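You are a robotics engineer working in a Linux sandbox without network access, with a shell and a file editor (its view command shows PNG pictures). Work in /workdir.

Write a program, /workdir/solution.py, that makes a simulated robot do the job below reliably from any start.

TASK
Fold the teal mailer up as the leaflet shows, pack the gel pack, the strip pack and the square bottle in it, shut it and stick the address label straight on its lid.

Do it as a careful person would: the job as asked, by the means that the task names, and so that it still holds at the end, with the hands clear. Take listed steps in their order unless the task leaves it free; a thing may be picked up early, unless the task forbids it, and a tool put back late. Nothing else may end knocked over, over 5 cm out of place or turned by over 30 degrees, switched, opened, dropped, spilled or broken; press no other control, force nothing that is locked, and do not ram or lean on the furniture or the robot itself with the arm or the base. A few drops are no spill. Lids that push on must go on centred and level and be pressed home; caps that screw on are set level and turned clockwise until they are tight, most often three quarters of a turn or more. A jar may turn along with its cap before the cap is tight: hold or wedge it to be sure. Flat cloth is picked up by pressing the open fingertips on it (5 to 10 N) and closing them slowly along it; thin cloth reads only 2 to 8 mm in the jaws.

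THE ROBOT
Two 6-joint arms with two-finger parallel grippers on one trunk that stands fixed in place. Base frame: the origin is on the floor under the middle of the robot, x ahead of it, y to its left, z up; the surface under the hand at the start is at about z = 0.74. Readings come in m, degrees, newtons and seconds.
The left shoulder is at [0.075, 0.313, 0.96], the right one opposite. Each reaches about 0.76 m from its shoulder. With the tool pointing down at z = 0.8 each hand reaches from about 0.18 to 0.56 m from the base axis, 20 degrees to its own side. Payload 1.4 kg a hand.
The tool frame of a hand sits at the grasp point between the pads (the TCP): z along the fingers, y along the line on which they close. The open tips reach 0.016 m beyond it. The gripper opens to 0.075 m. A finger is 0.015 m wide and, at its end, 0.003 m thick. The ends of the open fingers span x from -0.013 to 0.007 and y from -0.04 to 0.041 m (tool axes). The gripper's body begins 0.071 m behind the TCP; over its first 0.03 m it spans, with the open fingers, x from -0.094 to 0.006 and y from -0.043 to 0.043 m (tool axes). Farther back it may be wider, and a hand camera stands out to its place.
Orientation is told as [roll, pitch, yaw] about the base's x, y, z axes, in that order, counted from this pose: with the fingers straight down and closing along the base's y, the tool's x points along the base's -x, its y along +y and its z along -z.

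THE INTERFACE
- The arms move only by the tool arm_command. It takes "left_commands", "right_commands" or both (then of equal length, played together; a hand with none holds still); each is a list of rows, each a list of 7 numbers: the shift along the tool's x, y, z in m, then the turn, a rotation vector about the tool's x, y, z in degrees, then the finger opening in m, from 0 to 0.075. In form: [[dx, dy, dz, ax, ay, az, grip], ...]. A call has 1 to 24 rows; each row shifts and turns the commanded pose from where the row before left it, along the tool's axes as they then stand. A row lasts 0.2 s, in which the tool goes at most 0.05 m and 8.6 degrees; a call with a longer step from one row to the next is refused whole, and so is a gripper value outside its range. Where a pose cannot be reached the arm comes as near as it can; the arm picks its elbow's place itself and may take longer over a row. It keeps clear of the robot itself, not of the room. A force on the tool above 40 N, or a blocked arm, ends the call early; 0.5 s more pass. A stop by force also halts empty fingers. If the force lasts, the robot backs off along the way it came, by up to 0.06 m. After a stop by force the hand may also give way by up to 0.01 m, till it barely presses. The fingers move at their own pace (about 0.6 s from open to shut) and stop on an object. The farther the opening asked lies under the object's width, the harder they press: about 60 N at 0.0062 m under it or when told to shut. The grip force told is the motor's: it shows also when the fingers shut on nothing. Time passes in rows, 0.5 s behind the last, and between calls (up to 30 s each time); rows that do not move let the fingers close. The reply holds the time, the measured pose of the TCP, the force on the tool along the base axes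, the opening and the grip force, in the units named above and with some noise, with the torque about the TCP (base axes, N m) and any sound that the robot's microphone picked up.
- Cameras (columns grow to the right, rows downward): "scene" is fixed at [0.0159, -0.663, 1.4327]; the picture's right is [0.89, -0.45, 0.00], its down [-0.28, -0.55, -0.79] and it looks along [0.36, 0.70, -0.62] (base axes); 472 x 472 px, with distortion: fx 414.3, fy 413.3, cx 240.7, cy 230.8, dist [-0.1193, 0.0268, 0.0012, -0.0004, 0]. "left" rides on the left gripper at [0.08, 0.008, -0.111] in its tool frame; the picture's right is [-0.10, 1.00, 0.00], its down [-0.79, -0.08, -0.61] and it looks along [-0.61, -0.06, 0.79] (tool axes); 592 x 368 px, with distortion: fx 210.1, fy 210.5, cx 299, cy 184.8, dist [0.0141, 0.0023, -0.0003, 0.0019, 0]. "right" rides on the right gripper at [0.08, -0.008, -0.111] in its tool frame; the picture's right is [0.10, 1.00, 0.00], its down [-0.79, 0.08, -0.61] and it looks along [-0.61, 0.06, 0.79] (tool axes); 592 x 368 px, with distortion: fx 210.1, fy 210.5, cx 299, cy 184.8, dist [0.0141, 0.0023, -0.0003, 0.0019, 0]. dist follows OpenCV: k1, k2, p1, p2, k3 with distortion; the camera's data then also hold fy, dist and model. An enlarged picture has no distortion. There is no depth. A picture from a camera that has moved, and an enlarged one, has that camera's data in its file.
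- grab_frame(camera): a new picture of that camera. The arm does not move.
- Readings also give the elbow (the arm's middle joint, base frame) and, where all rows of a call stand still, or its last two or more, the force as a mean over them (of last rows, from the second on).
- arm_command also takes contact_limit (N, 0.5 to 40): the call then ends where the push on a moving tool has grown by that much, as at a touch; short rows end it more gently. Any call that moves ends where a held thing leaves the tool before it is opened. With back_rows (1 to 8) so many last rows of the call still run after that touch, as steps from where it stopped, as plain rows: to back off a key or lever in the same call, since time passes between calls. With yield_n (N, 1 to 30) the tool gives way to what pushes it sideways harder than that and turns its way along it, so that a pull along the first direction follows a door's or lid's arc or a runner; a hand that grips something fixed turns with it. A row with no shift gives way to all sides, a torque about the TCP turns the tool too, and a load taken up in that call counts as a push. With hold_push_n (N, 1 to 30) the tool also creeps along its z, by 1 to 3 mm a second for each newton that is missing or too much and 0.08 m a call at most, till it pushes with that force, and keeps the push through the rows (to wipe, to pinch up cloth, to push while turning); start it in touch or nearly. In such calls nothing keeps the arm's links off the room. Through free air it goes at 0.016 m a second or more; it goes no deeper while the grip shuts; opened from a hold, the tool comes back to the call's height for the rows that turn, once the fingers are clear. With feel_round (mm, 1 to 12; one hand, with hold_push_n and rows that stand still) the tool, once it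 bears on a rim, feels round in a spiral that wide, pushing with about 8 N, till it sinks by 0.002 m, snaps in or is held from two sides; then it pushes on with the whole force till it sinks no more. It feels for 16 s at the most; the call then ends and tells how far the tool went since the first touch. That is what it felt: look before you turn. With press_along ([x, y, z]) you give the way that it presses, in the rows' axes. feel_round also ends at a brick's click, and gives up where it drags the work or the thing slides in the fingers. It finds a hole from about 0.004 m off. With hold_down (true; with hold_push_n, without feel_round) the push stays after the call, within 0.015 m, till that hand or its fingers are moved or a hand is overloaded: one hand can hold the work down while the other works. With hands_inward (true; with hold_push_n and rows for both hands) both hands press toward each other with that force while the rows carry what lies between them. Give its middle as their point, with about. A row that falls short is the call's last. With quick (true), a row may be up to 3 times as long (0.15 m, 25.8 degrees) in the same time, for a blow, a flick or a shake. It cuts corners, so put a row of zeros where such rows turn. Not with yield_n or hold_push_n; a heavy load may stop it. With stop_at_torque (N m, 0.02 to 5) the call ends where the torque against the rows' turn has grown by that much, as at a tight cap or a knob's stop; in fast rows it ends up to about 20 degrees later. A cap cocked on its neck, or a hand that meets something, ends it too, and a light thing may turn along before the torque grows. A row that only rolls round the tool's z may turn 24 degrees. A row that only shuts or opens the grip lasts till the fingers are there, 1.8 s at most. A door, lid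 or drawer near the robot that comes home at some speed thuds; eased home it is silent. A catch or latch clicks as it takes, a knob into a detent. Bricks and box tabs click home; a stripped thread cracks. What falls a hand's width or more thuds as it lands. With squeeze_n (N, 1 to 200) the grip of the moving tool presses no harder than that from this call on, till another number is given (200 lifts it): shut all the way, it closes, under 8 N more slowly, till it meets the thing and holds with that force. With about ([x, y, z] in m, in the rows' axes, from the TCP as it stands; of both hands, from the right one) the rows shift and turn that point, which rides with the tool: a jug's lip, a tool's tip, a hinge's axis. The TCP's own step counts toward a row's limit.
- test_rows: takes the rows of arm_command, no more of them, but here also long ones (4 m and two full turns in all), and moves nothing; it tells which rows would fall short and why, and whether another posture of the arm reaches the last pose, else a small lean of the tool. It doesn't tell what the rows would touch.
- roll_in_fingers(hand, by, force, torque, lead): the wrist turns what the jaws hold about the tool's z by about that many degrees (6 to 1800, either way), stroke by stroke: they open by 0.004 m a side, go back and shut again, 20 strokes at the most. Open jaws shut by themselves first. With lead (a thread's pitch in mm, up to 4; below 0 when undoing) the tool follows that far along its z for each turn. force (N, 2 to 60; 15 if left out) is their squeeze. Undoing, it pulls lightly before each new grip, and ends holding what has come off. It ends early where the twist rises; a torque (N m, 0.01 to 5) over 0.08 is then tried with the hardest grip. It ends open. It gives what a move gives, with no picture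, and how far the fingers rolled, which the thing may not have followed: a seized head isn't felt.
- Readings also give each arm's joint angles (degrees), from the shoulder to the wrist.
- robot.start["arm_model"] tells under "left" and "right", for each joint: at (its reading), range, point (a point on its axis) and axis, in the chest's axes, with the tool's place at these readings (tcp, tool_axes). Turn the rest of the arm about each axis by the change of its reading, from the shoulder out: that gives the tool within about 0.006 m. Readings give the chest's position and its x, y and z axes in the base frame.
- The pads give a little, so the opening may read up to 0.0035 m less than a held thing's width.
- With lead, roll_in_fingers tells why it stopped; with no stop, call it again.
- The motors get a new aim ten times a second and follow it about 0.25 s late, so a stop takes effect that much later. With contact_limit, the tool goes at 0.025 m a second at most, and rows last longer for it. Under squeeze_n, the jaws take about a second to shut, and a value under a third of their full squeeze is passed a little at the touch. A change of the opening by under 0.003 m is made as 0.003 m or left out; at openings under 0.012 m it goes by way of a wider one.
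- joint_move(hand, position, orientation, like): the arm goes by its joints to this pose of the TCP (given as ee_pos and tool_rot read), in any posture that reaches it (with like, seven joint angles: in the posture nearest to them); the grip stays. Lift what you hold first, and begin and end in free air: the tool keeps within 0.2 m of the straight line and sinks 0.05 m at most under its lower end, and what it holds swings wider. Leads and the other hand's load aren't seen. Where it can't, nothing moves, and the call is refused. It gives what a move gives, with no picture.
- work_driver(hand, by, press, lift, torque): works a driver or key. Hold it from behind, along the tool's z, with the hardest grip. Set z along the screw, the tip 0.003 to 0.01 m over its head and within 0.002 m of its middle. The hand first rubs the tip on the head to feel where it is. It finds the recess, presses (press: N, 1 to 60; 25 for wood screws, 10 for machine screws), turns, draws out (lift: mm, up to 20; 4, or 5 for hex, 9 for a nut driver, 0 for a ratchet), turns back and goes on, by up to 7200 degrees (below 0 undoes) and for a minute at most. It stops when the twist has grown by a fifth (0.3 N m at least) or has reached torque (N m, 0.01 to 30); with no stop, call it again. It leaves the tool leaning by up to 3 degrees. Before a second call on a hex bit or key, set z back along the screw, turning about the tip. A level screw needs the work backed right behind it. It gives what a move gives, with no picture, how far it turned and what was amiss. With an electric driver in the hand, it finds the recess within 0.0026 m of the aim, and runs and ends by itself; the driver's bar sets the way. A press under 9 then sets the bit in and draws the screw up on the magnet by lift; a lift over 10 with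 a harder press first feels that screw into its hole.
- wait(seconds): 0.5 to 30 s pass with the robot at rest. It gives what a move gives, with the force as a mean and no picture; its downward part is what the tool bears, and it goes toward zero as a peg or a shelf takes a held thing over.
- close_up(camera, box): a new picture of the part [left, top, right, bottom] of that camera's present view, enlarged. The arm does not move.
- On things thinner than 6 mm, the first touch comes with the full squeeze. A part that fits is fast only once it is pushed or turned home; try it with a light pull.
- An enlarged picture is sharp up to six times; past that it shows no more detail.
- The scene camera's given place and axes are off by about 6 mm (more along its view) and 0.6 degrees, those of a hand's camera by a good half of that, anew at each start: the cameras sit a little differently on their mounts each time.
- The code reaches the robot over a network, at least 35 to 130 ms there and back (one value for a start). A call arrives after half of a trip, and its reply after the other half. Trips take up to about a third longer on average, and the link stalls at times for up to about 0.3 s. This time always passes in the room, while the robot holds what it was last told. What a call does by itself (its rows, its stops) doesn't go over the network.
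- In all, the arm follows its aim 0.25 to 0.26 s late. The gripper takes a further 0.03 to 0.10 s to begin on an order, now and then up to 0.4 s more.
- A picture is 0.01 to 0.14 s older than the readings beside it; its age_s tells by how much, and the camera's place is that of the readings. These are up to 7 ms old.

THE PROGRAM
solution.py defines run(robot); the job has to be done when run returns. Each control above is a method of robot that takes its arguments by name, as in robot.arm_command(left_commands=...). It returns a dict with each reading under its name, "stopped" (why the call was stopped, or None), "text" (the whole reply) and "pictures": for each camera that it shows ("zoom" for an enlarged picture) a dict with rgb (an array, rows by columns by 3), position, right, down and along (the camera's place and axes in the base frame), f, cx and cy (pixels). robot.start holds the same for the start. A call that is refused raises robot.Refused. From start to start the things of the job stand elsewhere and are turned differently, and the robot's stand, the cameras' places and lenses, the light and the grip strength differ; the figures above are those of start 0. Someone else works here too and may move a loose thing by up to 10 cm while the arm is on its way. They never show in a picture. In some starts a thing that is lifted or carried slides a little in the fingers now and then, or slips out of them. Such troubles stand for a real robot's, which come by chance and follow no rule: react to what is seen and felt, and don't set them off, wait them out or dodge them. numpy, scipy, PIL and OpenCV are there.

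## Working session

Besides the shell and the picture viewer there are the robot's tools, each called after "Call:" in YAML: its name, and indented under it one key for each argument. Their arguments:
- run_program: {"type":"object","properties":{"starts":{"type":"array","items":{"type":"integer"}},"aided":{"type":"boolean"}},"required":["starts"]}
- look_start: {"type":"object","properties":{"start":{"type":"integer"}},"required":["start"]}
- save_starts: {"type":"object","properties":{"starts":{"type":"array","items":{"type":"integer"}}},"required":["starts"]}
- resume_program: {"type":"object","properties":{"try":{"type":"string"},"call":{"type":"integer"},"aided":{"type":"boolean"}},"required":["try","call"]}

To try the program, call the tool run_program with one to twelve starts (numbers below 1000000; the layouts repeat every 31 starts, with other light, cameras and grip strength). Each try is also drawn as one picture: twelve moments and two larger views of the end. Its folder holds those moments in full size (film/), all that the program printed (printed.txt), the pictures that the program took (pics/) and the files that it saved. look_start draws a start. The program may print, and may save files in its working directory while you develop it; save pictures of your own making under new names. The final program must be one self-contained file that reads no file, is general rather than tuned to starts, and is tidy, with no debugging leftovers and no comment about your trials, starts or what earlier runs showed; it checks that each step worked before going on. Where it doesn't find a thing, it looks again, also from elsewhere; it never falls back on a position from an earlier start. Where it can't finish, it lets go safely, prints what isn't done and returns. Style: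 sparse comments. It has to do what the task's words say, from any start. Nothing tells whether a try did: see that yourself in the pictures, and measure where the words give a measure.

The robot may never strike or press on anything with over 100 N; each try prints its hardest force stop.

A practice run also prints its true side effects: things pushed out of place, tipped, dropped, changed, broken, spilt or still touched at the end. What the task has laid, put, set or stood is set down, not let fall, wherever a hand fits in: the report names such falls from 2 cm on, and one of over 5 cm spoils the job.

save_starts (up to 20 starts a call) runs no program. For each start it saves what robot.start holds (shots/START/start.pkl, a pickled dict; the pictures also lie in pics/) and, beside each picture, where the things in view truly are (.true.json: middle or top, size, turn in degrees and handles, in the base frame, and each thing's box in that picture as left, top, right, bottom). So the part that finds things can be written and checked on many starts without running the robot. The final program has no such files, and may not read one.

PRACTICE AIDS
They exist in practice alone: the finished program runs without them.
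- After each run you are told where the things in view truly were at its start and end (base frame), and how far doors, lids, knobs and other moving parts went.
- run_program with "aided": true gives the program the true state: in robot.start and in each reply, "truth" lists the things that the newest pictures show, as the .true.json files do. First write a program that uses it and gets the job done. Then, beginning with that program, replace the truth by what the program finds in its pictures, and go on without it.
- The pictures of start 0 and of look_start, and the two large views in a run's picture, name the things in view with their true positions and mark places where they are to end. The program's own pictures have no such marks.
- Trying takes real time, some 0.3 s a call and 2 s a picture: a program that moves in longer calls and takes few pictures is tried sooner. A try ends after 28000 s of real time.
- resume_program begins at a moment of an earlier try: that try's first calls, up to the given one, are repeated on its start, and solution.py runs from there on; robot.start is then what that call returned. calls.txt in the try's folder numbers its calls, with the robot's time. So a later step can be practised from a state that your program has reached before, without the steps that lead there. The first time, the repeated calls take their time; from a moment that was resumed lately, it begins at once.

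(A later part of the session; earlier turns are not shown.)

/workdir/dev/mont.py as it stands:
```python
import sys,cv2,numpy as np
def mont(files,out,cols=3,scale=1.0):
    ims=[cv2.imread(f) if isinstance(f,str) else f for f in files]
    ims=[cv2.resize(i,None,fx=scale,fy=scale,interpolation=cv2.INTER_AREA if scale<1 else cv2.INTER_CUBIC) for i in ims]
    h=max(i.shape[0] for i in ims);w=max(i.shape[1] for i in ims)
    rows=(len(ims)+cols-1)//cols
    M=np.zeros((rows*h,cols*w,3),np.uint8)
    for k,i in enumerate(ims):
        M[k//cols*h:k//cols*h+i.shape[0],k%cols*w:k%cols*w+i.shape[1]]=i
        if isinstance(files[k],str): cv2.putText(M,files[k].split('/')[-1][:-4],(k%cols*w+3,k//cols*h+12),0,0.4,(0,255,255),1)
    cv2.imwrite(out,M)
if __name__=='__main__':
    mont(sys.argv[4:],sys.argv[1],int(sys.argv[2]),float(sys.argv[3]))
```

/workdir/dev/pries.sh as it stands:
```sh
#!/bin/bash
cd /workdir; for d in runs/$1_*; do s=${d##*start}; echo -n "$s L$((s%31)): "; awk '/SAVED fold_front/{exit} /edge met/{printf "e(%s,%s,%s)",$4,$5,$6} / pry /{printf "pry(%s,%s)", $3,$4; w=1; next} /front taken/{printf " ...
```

```bash
cd /workdir; for f in runs/1{2[5-9],3[0-9],4[0-7]}_*/log.txt; do grep -H -B1 -A1 "left the tool" $f | cut -c1-200 | sed 's#runs/##; s#/log.txt##'; done 2>/dev/null | awk 'NR<=400' | grep -v "^--" | cut -c1-170 | awk '{k=$0} /left the tool/{print prev; print; getline; print; print ""} {prev=$0}' | head -150
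```

```text
125_start50-[23] err [ -6.2 -25.7   0. ] -1.5 wL=172(+0) lid=22(-3) tL=92(-2) wR=103(-2) beL=90(+0) flap=107(-107) iL=88(+2) oL=90(+1) back=91(-1) feL=90(+0) tR=92(-2)
125_start50:[24]    ! arm_command stopped in row 4 (right hand): the held thing left the tool; the comma []
125_start50:[25]    ! arm_command stopped in row 3 (right hand): the held thing left the tool; the comma []

125_start50-[47] effort 3.14
125_start50:[48]    ! arm_command stopped in row 1 (right hand): the held thing left the tool; the comma []
125_start50-[50] lid69 [0.398, -0.004, 0.742] -90.0 t0 flap=98 lid=78 front=88 wR=103 tR=92 feR=90 iR=88 oR=90 back=90 tL=92 | r at [ 21.5 -23.7  71.4] goal [ 20.  -24.8 

126_start53-[25] err [-10.3  -6.   -0. ] -0.2 wL=172(+0) lid=22(-2) tL=90(-0) wR=103(-2) beL=90(+0) flap=101(-101) iL=89(+1) oL=90(+1) back=91(-1) feL=90(+0) tR=83(+7)
126_start53:[26]    ! arm_command stopped in row 4 (right hand): the held thing left the tool; the comma []
126_start53-[30] corner [0.385, -0.012, 0.741] -90.0 t0 wL=172 flap=116 lid=21 tL=90 wR=103 beL=90 iL=89 oL=90 feL=90 tR=83 | r at [ 20.9  19.1 130.9] goal [ 21.3  11.1 1

135_start124-[392] rolled [0.341, 0.018, 0.742] -63.0 t0 iR=51 oR=89 wL=1 feR=89 tR=98 beR=89 lid=4 front=87 | r at [84.3 -0.8 20.2] goal [87.5  0.5 19. ] F [ 1.   1.7 -5
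135_start124:[394]    ! arm_command stopped in row 7 (right hand): the held thing left the tool; the comma []
135_start124-[397] tab narrow o89.4 t71.8 i101.7 x85.52 at [92.9  6.7 19.9] roll -0.2 F [-0.4  1.5 -2.2] w15.1 tilt 0 0

135_start124-[405] tab roll15 o90.4 t79.4 i100.9 x92.00 at [99.9 -0.2 11.9] roll 9.9 F [ 1.5 -2.   1.6] w16.0 tilt 0 2
135_start124:[406]    ! arm_command stopped in row 9 (right hand): the held thing left the tool; the comma []
135_start124-[409] tab back o89.6 t79.3 i99.9 x90.94 at [95.4 -8.9  6.2] roll 0.9 F [-0.9 -0.4  2.4] w13.8 tilt 0 2

135_start124-[485] rolled [0.37, 0.041, 0.741] -94.0 t0 iL=48 oL=90 tR=80 feR=90 iR=101 oR=90 tL=99 feL=93 beL=90 beR=90 | l at [-81.9   1.5  21.1] goal [-87.5  -2.   19.
135_start124:[487]    ! arm_command stopped in row 7 (left hand): the held thing left the tool; the comman []
135_start124-[490] tab narrow o89.7 t69.8 i107.2 x89.05 at [92.1  6.2 18.4] roll -0.1 F [-0.8  1.5 -2.8] w14.1 tilt 0 2

135_start124-[493] tab roll13 o90.4 t79.8 i100.6 x92.09 at [97.3  5.1 15.3] roll 9.5 F [ 1.1 -1.2  0. ] w15.5 tilt 0 4
135_start124:[494]    ! arm_command stopped in row 9 (left hand): the held thing left the tool; the comman []
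135_start124-[497] tab back o89.6 t80.6 i98.6 x90.91 at [94.5 -5.2 10.4] roll 0.1 F [-0.1  0.2  1.1] w13.8 tilt 0 4

135_start125-[222] rolled [0.404, 0.143, 0.741] -87.0 t0 iR=51 oR=90 wL=1 feR=90 tR=98 beR=90 lid=2 front=86 | r at [81.3  0.3 19.1] goal [87.5  0.  19. ] F [ 1.4 -0.6 -1
135_start125:[224]    ! arm_command stopped in row 7 (right hand): the held thing left the tool; the comma []
135_start125-[227] tab narrow o89.9 t69.5 i106.0 x87.56 at [92.8  4.5 20.6] roll -0.3 F [-0.5  0.8 -1.3] w12.3 tilt 0 0

135_start125-[230] tab roll13 o90.4 t79.3 i101.1 x92.10 at [96.   3.  16.8] roll 9.3 F [ 1.1 -0.3 -0.9] w15.0 tilt 0 0
135_start125:[231]    ! arm_command stopped in row 8 (right hand): the held thing left the tool; the comma ['heard: click, click']
135_start125-[234] tab back o89.6 t80.0 i99.2 x90.92 at [95.9 -3.2  7. ] roll 0.7 F [-0.3 -0.1  0.9] w14.0 tilt 0 2

135_start129-[240] rolled [0.364, -0.003, 0.742] -74.0 t0 iR=50 oR=90 feR=90 wL=1 tR=99 beR=90 lid=5 front=87 back=86 | r at [83.  -6.3 20.6] goal [87.5 -7.7 19. ] F [ 0.
135_start129:[242]    ! arm_command stopped in row 7 (right hand): the held thing left the tool; the comma []
135_start129-[245] tab narrow o89.5 t70.8 i103.8 x86.64 at [91.7  6.6 17.8] roll -0.1 F [-0.6  1.6 -1.4] w15.2 tilt 0 0

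135_start129-[248] tab roll13 o90.4 t76.9 i103.4 x92.06 at [97.4  4.3 15.5] roll 9.8 F [ 1.2 -0.9 -1.3] w15.6 tilt 0 0
135_start129:[249]    ! arm_command stopped in row 8 (right hand): the held thing left the tool; the comma ['heard: click, click']
135_start129-[252] tab back o89.6 t80.5 i98.7 x90.91 at [94.7 -7.1  7.9] roll -0.1 F [ 0.1 -0.4  2.9] w13.6 tilt 0 2

135_start129-[335] rolled [0.396, 0.045, 0.741] -97.0 t0 iL=49 oL=90 feR=90 tR=94 feL=93 oR=90 iR=86 tL=99 beL=90 front=89 | l at [-81.9   1.   19.7] goal [-87.5  -1.1  1
135_start129:[337]    ! arm_command stopped in row 7 (left hand): the held thing left the tool; the comman []
135_start129-[340] tab narrow o89.6 t79.9 i99.3 x90.92 at [92.3  6.7 19.2] roll -0.1 F [-0.5  1.1 -0.9] w14.2 tilt 0 2

135_start129-[343] tab roll13 o90.4 t81.9 i98.5 x92.05 at [97.2  1.3 11.2] roll 8.1 F [ 1.3 -3.8  4.1] w15.6 tilt 0 4
135_start129:[344]    ! arm_command stopped in row 10 (left hand): the held thing left the tool; the comma []
135_start129-[347] tab back o89.6 t82.0 i97.2 x90.88 at [94.7 -2.4  9.6] roll 0.4 F [-0.4 -1.   2.5] w13.8 tilt 0 4

135_start129-[517] err [  3.6 -18.9   0. ] -3.4 iL=86(+4) tL=94(-4) oL=90(+1) feL=90(+0) beL=90(+0) front=90(+0) feR=90(+0) wL=172(+0) back=91(-1) oR=90(+1) iR=87(+3) tR=
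135_start129:[518]    ! arm_command stopped in row 4 (right hand): the held thing left the tool; the comma []
135_start129-[522] corner [0.394, 0.007, 0.741] -88.0 t0 wL=172 flap=116 lid=21 tL=94 wR=103 beL=90 iL=86 oL=90 feL=90 tR=92 | r at [ 20.2  19.3 129. ] goal [ 20.   11.3 

135_start130-[251] rolled [0.406, 0.044, 0.741] -77.0 t0 iR=50 oR=89 wL=1 tR=98 feR=89 beR=89 lid=2 front=88 | r at [82.6  1.6 23.2] goal [87.5 -4.  19. ] F [ 0.8 -0.4 -2
135_start130:[253]    ! arm_command stopped in row 6 (right hand): the held thing left the tool; the comma []
135_start130-[256] tab narrow o89.5 t70.9 i103.4 x86.34 at [94.1  6.2 19.8] roll 0.5 F [-1.1  1.7 -2.1] w14.4 tilt 0 0

135_start130-[259] tab roll13 o90.4 t76.5 i103.7 x91.97 at [99.8  5.4 18.4] roll 9.6 F [ 0.6 -0.7 -1.8] w15.7 tilt 0 0
135_start130:[260]    ! arm_command stopped in row 9 (right hand): the held thing left the tool; the comma ['heard: click, click']
135_start130-[263] tab back o89.6 t80.1 i99.0 x90.82 at [97.5 -4.7  7.3] roll 0.6 F [-0.5 -0.5  2.2] w13.8 tilt 0 2

135_start130-[344] rolled [0.43, 0.01, 0.741] -101.0 t0 iL=51 feL=93 tR=94 oL=90 oR=90 iR=87 feR=90 tL=99 beL=90 beR=90 | l at [-81.8  -4.3  20.2] goal [-87.5  -4.9  19. 
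135_start130:[346]    ! arm_command stopped in row 6 (left hand): the held thing left the tool; the comman []
135_start130-[349] tab narrow o90.1 t69.4 i105.7 x87.15 at [92.4  4.2 18.7] roll -0.1 F [-0.4  2.4 -2.6] w12.8 tilt 0 2

135_start130-[357] tab roll15 o90.4 t80.8 i99.6 x92.07 at [95.2 -1.5 12.3] roll 9.2 F [ 2.2 -1.4  0.4] w16.0 tilt 0 4
135_start130:[358]    ! arm_command stopped in row 10 (left hand): the held thing left the tool; the comma []
135_start130-[361] tab back o89.6 t81.0 i98.2 x90.90 at [94.2 -5.2  9.1] roll 0.0 F [-0.2  0.1  1.1] w13.4 tilt 0 4

135_start130-[529] err [-4.9 -3.9  0. ] -1.5 front=90(+0) feR=90(+0) feL=90(+0) oR=90(+1) tR=92(-2) oL=90(+2) back=91(-1) iR=88(+2) tL=87(+3) iL=93(-3) beR=90(+0) wR=103(
135_start130:[530]    ! arm_command stopped in row 3 (right hand): the held thing left the tool; the comma []
135_start130-[534] corner [0.397, -0.004, 0.741] -88.0 t0 wL=172 flap=116 lid=20 tL=87 wR=103 beL=90 iL=93 oL=90 feL=90 tR=92 | r at [ 21.8  16.9 130.5] goal [ 22.1  11.4

135_start130-[551] effort 3.72
135_start130:[552]    ! arm_command stopped in row 1 (right hand): the held thing left the tool; the comma []
135_start130-[554] lid65 [0.406, -0.003, 0.741] -87.0 t0 flap=101 lid=75 front=89 wR=103 tR=92 feR=90 iR=88 oR=90 back=91 beR=90 | r at [ 25.6 -22.   74.1] goal [ 22.1 -2

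135_start132-[268] rolled [0.358, 0.003, 0.742] -72.0 t1 iR=52 oR=90 wL=1 feR=90 tR=99 beR=90 lid=2 front=86 back=88 | r at [82.8 -4.9 17.4] goal [87.5 -2.4 19. ] F [ 1. 
135_start132:[270]    ! arm_command stopped in row 7 (right hand): the held thing left the tool; the comma []
135_start132-[273] tab narrow o89.6 t69.7 i106.0 x87.77 at [93.8  3.7 16.4] roll 0.1 F [-0.7  2.2 -1.8] w12.7 tilt 0 0

135_start132-[364] rolled [0.391, 0.022, 0.741] -98.0 t0 iL=49 tR=91 oL=89 iR=90 oR=90 tL=98 feL=90 feR=90 beL=89 beR=90 | l at [-82.4   2.1  22.6] goal [-87.5  -3.2  19.
135_start132:[366]    ! arm_command stopped in row 6 (left hand): the held thing left the tool; the comman []
135_start132-[369] tab narrow o90.0 t69.6 i105.3 x86.95 at [91.6  6.  20.2] roll -0.2 F [-1.   2.5 -4.4] w12.5 tilt 0 2

135_start132-[552] err [ -9.2 -23.5   0. ] -1.6 beR=90(+0) iL=92(-2) oR=90(+0) tL=87(+3) tR=89(+1) oL=90(+1) iR=91(-1) feL=90(+0) wR=103(-2) feR=90(+0) beL=90(+0) wL=172(
135_start132:[553]    ! arm_command stopped in row 3 (right hand): the held thing left the tool; the comma []
135_start132-[557] corner [0.392, -0.002, 0.741] -89.0 t0 wL=172 flap=116 lid=21 tL=87 wR=103 beL=90 iL=92 oL=90 feL=90 back=91 tR=89 | r at [ 16.9  16.7 129.3] goal [ 20

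135_start132-[574] effort 3.05
135_start132:[575]    ! arm_command stopped in row 1 (right hand): the held thing left the tool; the comma []
135_start132-[577] lid65 [0.402, -0.003, 0.741] -89.0 t0 flap=102 lid=73 front=89 wR=103 tR=89 feR=90 iR=91 oR=90 wL=103 tL=87 back=91 beR=90 | r at [ 19.9 -21.6  76.1] g

135_start133-[244] rolled [0.375, 0.016, 0.741] -77.0 t0 iR=50 oR=90 wL=1 feR=90 tR=99 beR=90 beL=-1 lid=4 front=87 back=87 | r at [79.8 -1.5 19.4] goal [87.5 -2.6 19. ] 
135_start133:[246]    ! arm_command stopped in row 7 (right hand): the held thing left the tool; the comma []
135_start133-[249] tab narrow o89.7 t70.2 i104.8 x87.05 at [92.1  4.6 18. ] roll -0.0 F [-0.7  2.6 -2.8] w12.8 tilt 0 0

135_start133-[333] rolled [0.388, 0.016, 0.741] -103.0 t0 iL=48 tR=85 oL=90 iR=96 oR=90 feR=90 tL=99 feL=93 beL=90 beR=90 | l at [-83.2   2.7  22. ] goal [-87.5  -1.   19
135_start133:[335]    ! arm_command stopped in row 6 (left hand): the held thing left the tool; the comman []
135_start133-[338] tab narrow o90.1 t70.2 i103.8 x86.03 at [93.   7.6 21.2] roll 0.1 F [-0.6  2.1 -3.6] w13.2 tilt 0 2

135_start133-[346] tab roll15 o90.4 t80.9 i99.5 x92.07 at [97.9  0.7 12.3] roll 9.5 F [ 1.5 -2.1  0.9] w16.0 tilt 0 4
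135_start133:[347]    ! arm_command stopped in row 10 (left hand): the held thing left the tool; the comma []
135_start133-[350] tab back o89.6 t81.1 i98.1 x90.90 at [95.1 -4.9  8.7] roll 0.2 F [-0.2 -0.6  2.4] w13.2 tilt 0 4

135_start133-[529] effort 5.43
135_start133:[530]    ! arm_command stopped in row 2 (right hand): the held thing left the tool; the comma []
135_start133-[532] lid45 [0.385, 0.004, 0.741] -85.0 t0 flap=114 lid=54 wR=103 front=90 tR=85 iR=95 feR=90 wL=103 oR=90 back=91 tL=90 | r at [ 20.1 -13.3 101.2] goal [ 20

135_start134-[235] rolled [0.373, 0.019, 0.741] -74.0 t0 iR=51 oR=90 feR=90 tR=99 beR=90 lid=5 front=90 | r at [82.2  3.3 19.8] goal [87.5 -0.3 19. ] F [ 1.  -0.7 -1.7] w
135_start134:[237]    ! arm_command stopped in row 7 (right hand): the held thing left the tool; the comma []
135_start134-[240] tab narrow o89.4 t71.5 i102.3 x85.83 at [93.1  5.5 20.3] roll -0.0 F [-0.4  2.1 -2.8] w15.3 tilt 0 0

135_start134-[243] tab roll13 o90.4 t76.7 i103.6 x92.06 at [98.2  7.  18.5] roll 8.7 F [ 0.8 -1.7 -0.6] w15.5 tilt 0 0
135_start134:[244]    ! arm_command stopped in row 9 (right hand): the held thing left the tool; the comma ['heard: click, click']
135_start134-[247] tab back o89.6 t80.4 i98.7 x90.81 at [95.4 -4.3  8.6] roll 0.2 F [-0.3 -0.6  2.2] w13.7 tilt 0 2

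135_start134-[328] rolled [0.396, 0.006, 0.741] -104.0 t0 iL=49 tR=94 oL=90 oR=90 iR=86 feL=92 feR=90 tL=98 beL=90 beR=90 | l at [-82.    0.6  21.1] goal [-87.5  -0.7  19
135_start134:[330]    ! arm_command stopped in row 6 (left hand): the held thing left the tool; the comman []
135_start134-[333] tab narrow o89.7 t76.9 i102.2 x90.89 at [93.   6.8 19.2] roll -0.2 F [-0.7  1.6 -1.9] w14.1 tilt 0 2

135_start134-[336] tab roll13 o90.4 t81.2 i99.2 x92.06 at [97.5 -3.3  9.1] roll 8.8 F [ 1.9 -1.5  2.3] w15.8 tilt 0 4
135_start134:[337]    ! arm_command stopped in row 9 (left hand): the held thing left the tool; the comman []
135_start134-[340] tab back o89.6 t81.4 i97.8 x90.89 at [94.5 -5.7  7.9] roll 0.0 F [ 0.  -0.6  2.9] w13.9 tilt 0 4

135_start134-[507] err [-11.8  -5.5   0. ] -1.0 feR=90(+0) front=90(+1) oR=90(+1) tR=92(-2) iR=88(+2) beR=90(+0) back=91(-1) feL=90(+0) oL=90(+1) wR=103(-2) iL=91(-1) tL=
135_start134:[508]    ! arm_command stopped in row 4 (right hand): the held thing left the tool; the comma []
135_start134-[512] corner [0.38, -0.011, 0.741] -90.0 t0 wL=172 flap=116 lid=20 tL=88 wR=103 beL=90 iL=91 oL=90 feL=90 tR=92 | r at [ 21.6  18.5 131.7] goal [ 21.2  11.2 

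135_start134-[529] effort 3.78
135_start134:[530]    ! arm_command stopped in row 1 (right hand): the held thing left the tool; the comma []
135_start134-[532] lid65 [0.391, -0.011, 0.741] -89.0 t0 flap=100 front=90 lid=77 wR=103 tR=92 feR=90 iR=88 oR=90 tL=88 beR=90 | r at [ 26.9 -25.4  71.1] goal [ 21.2 -23.

135_start135-[248] rolled [0.381, -0.009, 0.741] -74.0 t0 iR=50 oR=89 wL=2 feR=89 tR=98 beR=89 lid=3 front=87 | r at [82.  -0.5 19.2] goal [87.5  0.9 19. ] F [ 1.2  0.3 -
135_start135:[250]    ! arm_command stopped in row 6 (right hand): the held thing left the tool; the comma []
135_start135-[253] tab narrow o89.6 t79.8 i99.4 x90.93 at [91.8  6.6 20.1] roll -0.5 F [-0.2  0.7 -1.8] w14.3 tilt 0 0

135_start135-[337] rolled [0.39, 0.006, 0.741] -105.0 t0 iL=50 oL=89 tR=92 iR=89 oR=90 feR=90 feL=92 tL=98 beL=89 beR=90 | l at [-83.4   3.7  21.4] goal [-87.5   1.2  19.
135_start135:[339]    ! arm_command stopped in row 7 (left hand): the held thing left the tool; the comman []
135_start135-[342] tab narrow o90.2 t69.6 i104.9 x86.54 at [92.3  7.2 21.4] roll -0.2 F [-0.3  1.7 -2.8] w12.6 tilt 0 2

135_start135-[345] tab roll13 o90.4 t78.9 i101.4 x92.01 at [97.8 -0.7  9.3] roll 8.9 F [ 1.3 -1.2  1.8] w16.1 tilt 0 2
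135_start135:[346]    ! arm_command stopped in row 8 (left hand): the held thing left the tool; the comman ['heard: click, click']
135_start135-[349] tab back o89.6 t79.5 i99.7 x90.93 at [95.6 -5.5  8.3] roll 0.4 F [-0.5  0.1  1.6] w13.3 tilt 0 4

135_start135-[534] effort 5.06
135_start135:[535]    ! arm_command stopped in row 1 (right hand): the held thing left the tool; the comma []
```

```bash
cd /workdir; for f in runs/1{0,1,2,3,4}[0-9]_*/log.txt; do awk -v f=$f '/left the tool/{ if (prev !~ /rolled|tab |effort|err |left the tool|corner|lid[0-9]|steer|flap/) print substr(f,6,15), substr(prev,1,60), "|", substr($0,1,70)} {prev=$0}' $f; done 2>/dev/null | tail -40; grep -h " lifted " runs/1{35,36,44}_*/log.txt | wc -l; grep -h " taken " runs/1{35,36,44}_*/log.txt | grep -v "front taken\|lid taken" | sed 's/.* w //' | sort -n | awk 'NR==1{print} {l=$0} END{print l}'
```

```text
136_start146/lo [46] picked gel pack 47.5 l at [-108.8  283.8    5.9] goal [ | [48]    ! arm_command stopped in row 2 (left hand): the held thing lef
136_start153/lo [175] front taken 48.65 43.73 3.8 | [176]    ! arm_command stopped in row 17 (right hand): the held thing 
136_start153/lo [188] front taken 48.12 44.32 3.6 | [189]    ! arm_command stopped in row 10 (right hand): the held thing 
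147_start153/lo [12] peeled  | r at [266.  147.4 109.9] goal [286.7 166.  17 | [13]    ! arm_command stopped in row 3 (right hand): the held thing le
59
8.6
9.0
```

```bash
cd /workdir; R=runs/148_start1024; ls $R/pics | grep png | awk -F_ '$1>300' | head -30 | tr '\n' ' '; rm -f pics/m.png; python3 dev/mont.py pics/m.png 4 0.7 $(ls $R/pics/*.png | awk -F/ '{split($4,a,"_"); if (a[1]>300 && a[1]<335) print}'); cat src/d_sight.py
```

```text
305_zoom.png 306_left.png 312_zoom.png 313_left.png 320_zoom.png 321_left.png 322_zoom.png 323_left.png 327_left.png 330_zoom.png 331_left.png 339_zoom.png 340_left.png 344_left.png 347_zoom.png 348_left.png 354_zoom.png 355_left.png 359_left.png 362_zoom.png 363_left.png # ---------------------------------------------------------------- seeing

CELL = 4.0
GRID = np.dstack(np.meshgrid(np.arange(-150, 1100, CELL), np.arange(-750, 750, CELL), TABLE, indexing='ij'))


def stencil(outlines, yaw):
    size = int(np.linalg.norm(np.vstack(outlines)[:, :2], axis=1).max() / CELL) + 2
    out = np.zeros((2 * size + 1, 2 * size + 1), 'f4')
    for outline in outlines:
        corners = (outline @ turn(Z * yaw).T)[:, 1::-1] / CELL + size
        cv2.fillConvexPoly(out, cv2.convexHull(np.round(corners).astype('i4')), 1)
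    return out


def mean_under(layer, mask):
    return cv2.filter2D(layer.astype('f4'), -1, mask / mask.sum(), borderType=cv2.BORDER_CONSTANT)


def best_place(scores, step):
    """The best score and its place, where scores(yaw) rates each cell of the grid."""
    score, (j, i), yaw = max((*cv2.minMaxLoc(scores(yaw))[1::2], yaw) for yaw in range(0, 360, step))
    return score, flat(*GRID[i, j, :2], yaw)


def given_pose(picture):
    u, _, v = np.linalg.svd(np.array([picture['right'], picture['down'], picture['along']]).T)
    return pose(np.array(picture['position']) * 1000, u @ v)


def sample(image, uv):
    uv = np.clip(uv, -50, 5000).astype('f4')
    grid = uv if uv.ndim == 3 else uv[None]
    out = cv2.remap(image, grid[..., 0], grid[..., 1], cv2.INTER_LINEAR, borderMode=cv2.BORDER_REPLICATE)
    return out if uv.ndim == 3 else out[0]


class Shot:
    def __init__(self, camera, picture, body):
        self.camera, self.picture = camera, picture
        self.rgb = np.asarray(picture['rgb'], 'f4')
        r, g, b = cv2.split(self.rgb)
        self.teal = g - r - np.maximum(0, b - g)
        self.light = (r + g + b) / 3
        self.card = (cv2.blur(self.teal, (3, 3)) > 0.2 * cv2.blur(g, (3, 3)) + 3).astype('f4')
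        self.vote = self.card - ((r > 1.1 * b) & (self.light > 80))
        self.given = given_pose(picture)
        self.hands = {arm.name: (arm.read, arm.width) for arm in (body.left, body.right)}
        self.T = self.given

    def project(self, points, T=None):
        c = self.picture
        d = apply(inv(self.T if T is None else T), points)
        z = np.maximum(d[..., 2], 1)
        x, y = d[..., 0] / z, d[..., 1] / z
        k1, k2, p1, p2, _ = c.get('dist', [0] * 5)
        r2 = np.minimum(x * x + y * y, 3.5)
        g = 1 + k1 * r2 + k2 * r2 * r2
        return np.stack([c['f'] * (x * g + 2 * p1 * x * y + p2 * (r2 + 2 * np.minimum(x * x, 4))) + c['cx'],
                         c.get('fy', c['f']) * (y * g + p1 * (r2 + 2 * np.minimum(y * y, 4)) + 2 * p2 * x * y)
                         + c['cy']], -1)

    def rays(self, uv):
        c = self.picture
        K = np.array([[c['f'], 0, c['cx']], [0, c.get('fy', c['f']), c['cy']], [0, 0, 1]])
        xy = cv2.undistortPoints(np.asarray(uv, float).reshape(-1, 1, 2), K, np.array(c.get('dist', [0.0] * 5)))[:, 0]
        return np.c_[xy, np.ones(len(xy))] @ self.T[:3, :3].T

    def on_level(self, uv, z):
        d = self.rays(uv)
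        return self.T[:3, 3] + d * ((z - self.T[2, 3]) / d[:, 2:])

    def covered(self, placed):
        mask = np.zeros(self.teal.shape, 'u1')
        for name, T in zip(NAMES, placed):
            corners = apply(T, PANELS[name][3])
            if apply(inv(self.T), corners)[:, 2].min() > 20:
                cv2.fillConvexPoly(mask, np.round(self.project(corners)).astype('i4'), 1)
        return mask

    def overlap(self, place, folds):
        """How well the mailer, placed and folded like this, would cover the teal in the picture and not the table."""
        mask = self.covered([place @ T for T in frames(folds).values()])
        return (self.vote * mask).sum() / max(self.card.sum(), 0.05 * mask.size)

    def within(self, uv, border=4):
        h, w = self.teal.shape
        return (uv[..., 0] > border) & (uv[..., 0] < w - border) & (uv[..., 1] > border) & (uv[..., 1] < h - border)


def through_card(eye, points, placed, own):
    """Which points are hidden from the eye by another panel."""
    hidden = np.zeros(len(points), bool)
    for k, name in enumerate(NAMES):
        back = inv(placed[k])
        e, p = apply(back, eye), apply(back, points)
        t = (HALF - e[2]) / (p[:, 2] - e[2] + 1e-9)
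        hit = e[:2] + t[:, None] * (p - e)[:, :2]
        corners = PANELS[name][3][:, :2]
        along = unit(np.roll(corners, -1, 0) - corners)
        normal = np.c_[along[:, 1], -along[:, 0]]
        inside = (hit @ normal.T - (corners * normal).sum(1)).max(1) < 2
        hidden |= inside & (t > 0) & (t < 1) & (own != k)
    return hidden


class Sight:
    """Keeps one estimate of the joint offsets, the camera mounts, the mailer's place and its folds."""
    BIAS = {'left': slice(0, 6), 'right': slice(6, 12)}
    MOUNT = {'left': slice(12, 18), 'right': slice(18, 24), 'scene': slice(24, 30)}
    PLACE, FOLDS, SIZE = slice(30, 36), slice(36, 52), 52
    PLAY = vec(0.17, 0.1, 0.15, 0.2, 0.12, 0.25)

    def __init__(self, robot, body):
        self.robot, self.body = robot, body
        self.x = np.zeros(self.SIZE)
        spread = [1, 1, 1, 2, 2, 2.5] * 2 + [3, 3, 3, 0.4, 0.4, 0.4] * 2 + [7, 7, 12, 0.7, 0.7, 0.7] + [0.01] * 22
        self.P = np.diag(np.square(spread))
        self.mount = {name: inv(getattr(body, name).read) @ given_pose(robot.start['pictures'][name]) for name in SIDE}

    def place_of(self, x):
        px, py, yaw, lift, *tilt = x[self.PLACE]
        return flat(px, py, yaw, TABLE + lift) @ pose(R=turn((*tilt, 0)))

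    @property
    def place(self):
        return self.place_of(self.x)

    @property
    def folds(self):
        return dict(zip(CREASES, self.x[self.FOLDS]))

    def reset(self, i, value, spread):
        self.P[i, :] = self.P[:, i] = 0
        self.x[i], self.P[i, i] = value, spread ** 2

    def expect(self, name, angle, spread):
        self.reset(self.FOLDS.start + CREASES.index(name), angle, spread)

    def expect_place(self, T, spread):
        for k, (value, scale) in enumerate(((T[0, 3], 1), (T[1, 3], 1), (bearing(T[:, 0]), 0.5))):
            self.reset(self.PLACE.start + k, value, spread * scale)

    def camera_of(self, shot, x, play=0):
        m = x[self.MOUNT[shot.camera]]
        fix = pose(m[:3], turn(m[3:]))
        if shot.camera == 'scene':
            return shot.given @ fix
        hand = getattr(self.body, shot.camera).to_true(shot.hands[shot.camera][0], x[self.BIAS[shot.camera]] + play)
        return hand @ self.mount[shot.camera] @ fix

    def shoot(self, camera, box=None):
        if box is None:
            picture = self.body.hear(self.robot.grab_frame(camera=camera))['pictures'][camera]
        else:
            picture = self.body.hear(self.robot.close_up(camera=camera, box=[int(v) for v in box]))['pictures']['zoom']
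        shot = Shot(camera, picture, self.body)
        shot.T = self.camera_of(shot, self.x)
        return shot

    def zoom(self, camera, points, margin=8):
        """An enlarged picture around these points."""
        whole = Shot(camera, self.robot.start['pictures'][camera], self.body)
        uv = whole.project(points, self.camera_of(whole, self.x))
        size = np.array(whole.teal.shape[::-1])
        low, high = np.clip(uv.min(0) - margin, 0, size), np.clip(uv.max(0) + margin, 0, size)
        span = size * max(((high - low) / size).max(), 0.17)
        if span[0] > 0.85 * size[0]:
            return self.shoot(camera)
        corner = np.clip((low + high - span) / 2, 0, size - span)
        return self.shoot(camera, [*corner, *(corner + span)])

    def hand_mask(self, shot, grow=5):
        mask = np.zeros(shot.teal.shape, 'u1')
        for name, (read, width) in shot.hands.items():
            T = getattr(self.body, name).to_true(read)
            for k, part in enumerate(CASING + fingers(width)):
                points = apply(T, part)
                if (name != shot.camera or k not in (1, 2, 3)) and apply(inv(shot.T), points)[:, 2].min() > 5:
                    cv2.fillConvexPoly(mask, cv2.convexHull(np.clip(shot.project(points), -3e3, 3e3).astype('i4')), 1)
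        return cv2.dilate(mask, np.ones((grow, grow), 'u1')).astype('f4')

    def keep(self, x, P):
        self.x, self.P = x[:self.SIZE].copy(), P[:self.SIZE, :self.SIZE].copy()
        for name in SIDE:
            getattr(self.body, name).bias = self.x[self.BIAS[name]].copy()

    def see_fingertips(self, arm):
        """Finds how the camera sits on its mount from the tips of the open fingers."""
        tips = np.array([(4.5, s * (arm.width / 2 + 1), 0) for s in (1, -1)])
        shot = self.zoom(arm.name, apply(arm.at, tips), 30)
        level = np.percentile(shot.rgb[..., 1], 70)
        dark = cv2.morphologyEx((cv2.blur(shot.rgb[..., 1], (3, 3)) < 0.6 * level).astype('u1'), cv2.MORPH_OPEN,
                                np.ones((5, 5), 'u1'))
        _, blobs = cv2.connectedComponents(dark)
        seen = []
        for tip in tips:
            end, root = shot.project(apply(arm.at, [tip, tip + (-4, np.sign(tip[1]) * 3, -28)]))
            u, v = np.clip(root, 0, np.array(dark.shape[::-1]) - 1).astype(int)
            pixels = np.argwhere(blobs == blobs[v, u])[:, ::-1]
            reach = pixels @ unit(end - root)
            seen.append(pixels[reach > reach.max() - 3].mean(0) + 2 * unit(end - root))
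            if not dark[v, u] or np.linalg.norm(seen[-1] - end) > 0.085 * shot.picture['f']:
                return False

        def miss(x):
            return (shot.project(apply(arm.to_true(arm.read, x[self.BIAS[arm.name]]), tips),
                                 self.camera_of(shot, x)) - seen).ravel() / 1.5

        J = np.array([(miss(self.x + d) - miss(self.x)) * 100 for d in np.eye(self.SIZE) / 100]).T
        S = np.linalg.inv(J @ self.P @ J.T + np.eye(4))
        if miss(self.x) @ S @ miss(self.x) > 25:
            return False
        gain = self.P @ J.T @ S
        self.keep(self.x - gain @ miss(self.x), self.P - gain @ J @ self.P)
        return True

    def find_blank(self, shots):
        """Searches the whole table for the flat blank; returns the share of it that was seen."""
        votes = [sample(shot.vote, uv) * shot.within(uv) for shot in shots for uv in [shot.project(GRID)]]
        votes = sum(votes) / np.maximum(sum(map(abs, votes)), 1)
        outlines = [panel[3] for panel in PANELS.values()]
        score, place = best_place(lambda yaw: mean_under(votes, stencil(outlines, yaw)), 3)
        self.expect_place(place, 20)
        return score

    def panels_of(self, x):
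        place = self.place_of(x)
        return np.array([place @ T for T in frames(dict(zip(CREASES, x[self.FOLDS]))).values()])

    def match_edges(self, shot, placed, reach):
        """Pairs visible points of the cut edges with edges in the picture."""
        eye = shot.T[:3, 3]
        T = placed[EDGE_PANEL]
        world = np.einsum('nij,nj->ni', T[:, :3, :3], EDGE_AT) + T[:, :3, 3]
        face = np.sign(((eye - world) * T[:, :3, 2]).sum(1))[:, None] * HALF
        local, world = EDGE_AT + face * Z, world + face * T[:, :3, 2]
        out = np.einsum('nij,nj->ni', T[:, :3, :3], EDGE_OUT)
        uv = shot.project(world)
        along = shot.project(world + np.cross(T[:, :3, 2], out)) - uv
        n = unit(np.c_[along[:, 1], -along[:, 0]])
        n *= np.sign(((shot.project(world + out) - uv) * n).sum(1))[:, None]
        ok = shot.within(uv) & ~through_card(eye, world, placed, EDGE_PANEL) & (sample(shot.masked, uv) < 0.5)
        slots = (abs(EDGE_AT[:, :2]) < (95, 50)).all(1) & (self.folds['back'] < 30)
        ok &= (sample(shot.covered(placed), uv + 4 * n) == 0) | slots
        steps = np.arange(-reach, reach + 0.1, 0.5)
        line, d = uv[:, None] + n[:, None] * steps[:, None], n[:, None]
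        drop = sample(shot.teal, line - d) - sample(shot.teal, line + d)
        fair = (sample(shot.card, line - 2.5 * d) > 0.5) & (sample(shot.card, line + 2.5 * d) < 0.5) \
            & (sample(shot.masked, line + 2 * d) < 0.5) & shot.within(line)
        k = (drop * fair * (1 - 0.4 * abs(steps) / reach)).argmax(1)
        peak = (drop * fair)[np.arange(len(k)), k]
        w = np.maximum(drop - peak[:, None] / 2, 0) * (abs(steps - steps[k][:, None]) < 2)
        found = uv + n * ((w * steps).sum(1) / (w.sum(1) + 1e-9))[:, None]
        shown = ok.sum()
        ok &= peak > 8
        return EDGE_PANEL[ok], local[ok], found[ok], n[ok], shown

    def fit(self, shots, reaches=(10, 7, 5, 3, 3)):
        """Fits the estimate to the pictures; returns the share of the visible outline that agrees."""
        size = self.SIZE + 6 * len(shots)
        x = prior = np.r_[self.x, np.zeros(size - self.SIZE)]
        weight = np.diag(np.r_[np.zeros(self.SIZE), np.tile(self.PLAY, len(shots)) ** -2.0])
        weight[:self.SIZE, :self.SIZE] = np.linalg.inv(self.P)

        def cameras(x):
            return [self.camera_of(shot, x, play) for shot, play in zip(shots, x[self.SIZE:].reshape(-1, 6))]

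        def misses(eyes, placed):
            out = []
            for shot, eye, (k, local, found, n, _) in zip(shots, eyes, pairs):
                world = np.einsum('nij,nj->ni', placed[k, :3, :3], local) + placed[k, :3, 3]
                out.append(((shot.project(world, eye) - found) * n).sum(1))
            return np.concatenate(out)

        for shot, eye in zip(shots, cameras(x)):
            shot.T = eye
            shot.masked = self.hand_mask(shot)
        for reach in reaches:
            eyes, placed = cameras(x), self.panels_of(x)
            for shot, eye in zip(shots, eyes):
                shot.T = eye
            pairs = [self.match_edges(shot, placed, reach) for shot in shots]
            r = misses(eyes, placed)
            J = np.array([(misses(eyes, self.panels_of(x + d)) if self.PLACE.start <= i < self.SIZE else
                           misses(cameras(x + d), placed)) - r for i, d in enumerate(np.eye(size) / 100)]).T * 100
            step = np.zeros(size)
            for scale in (reach, reach / 2, reach / 4, reach / 5):
                w = 1 / (1 + ((r + J @ step) / scale) ** 2) / (0.6 * reach) ** 2
                H = weight + J.T @ (J * w[:, None])
                step = -np.linalg.solve(H, weight @ (x - prior) + J.T @ (w * r))
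            x = x + step
        for shot, eye in zip(shots, cameras(x)):
            shot.T = eye
        share = (abs(r + J @ step) < 1.5).sum() / max(40, sum(pair[4] for pair in pairs))
        if share > 0.4:
            self.keep(x, np.linalg.inv(H))
        return share
```

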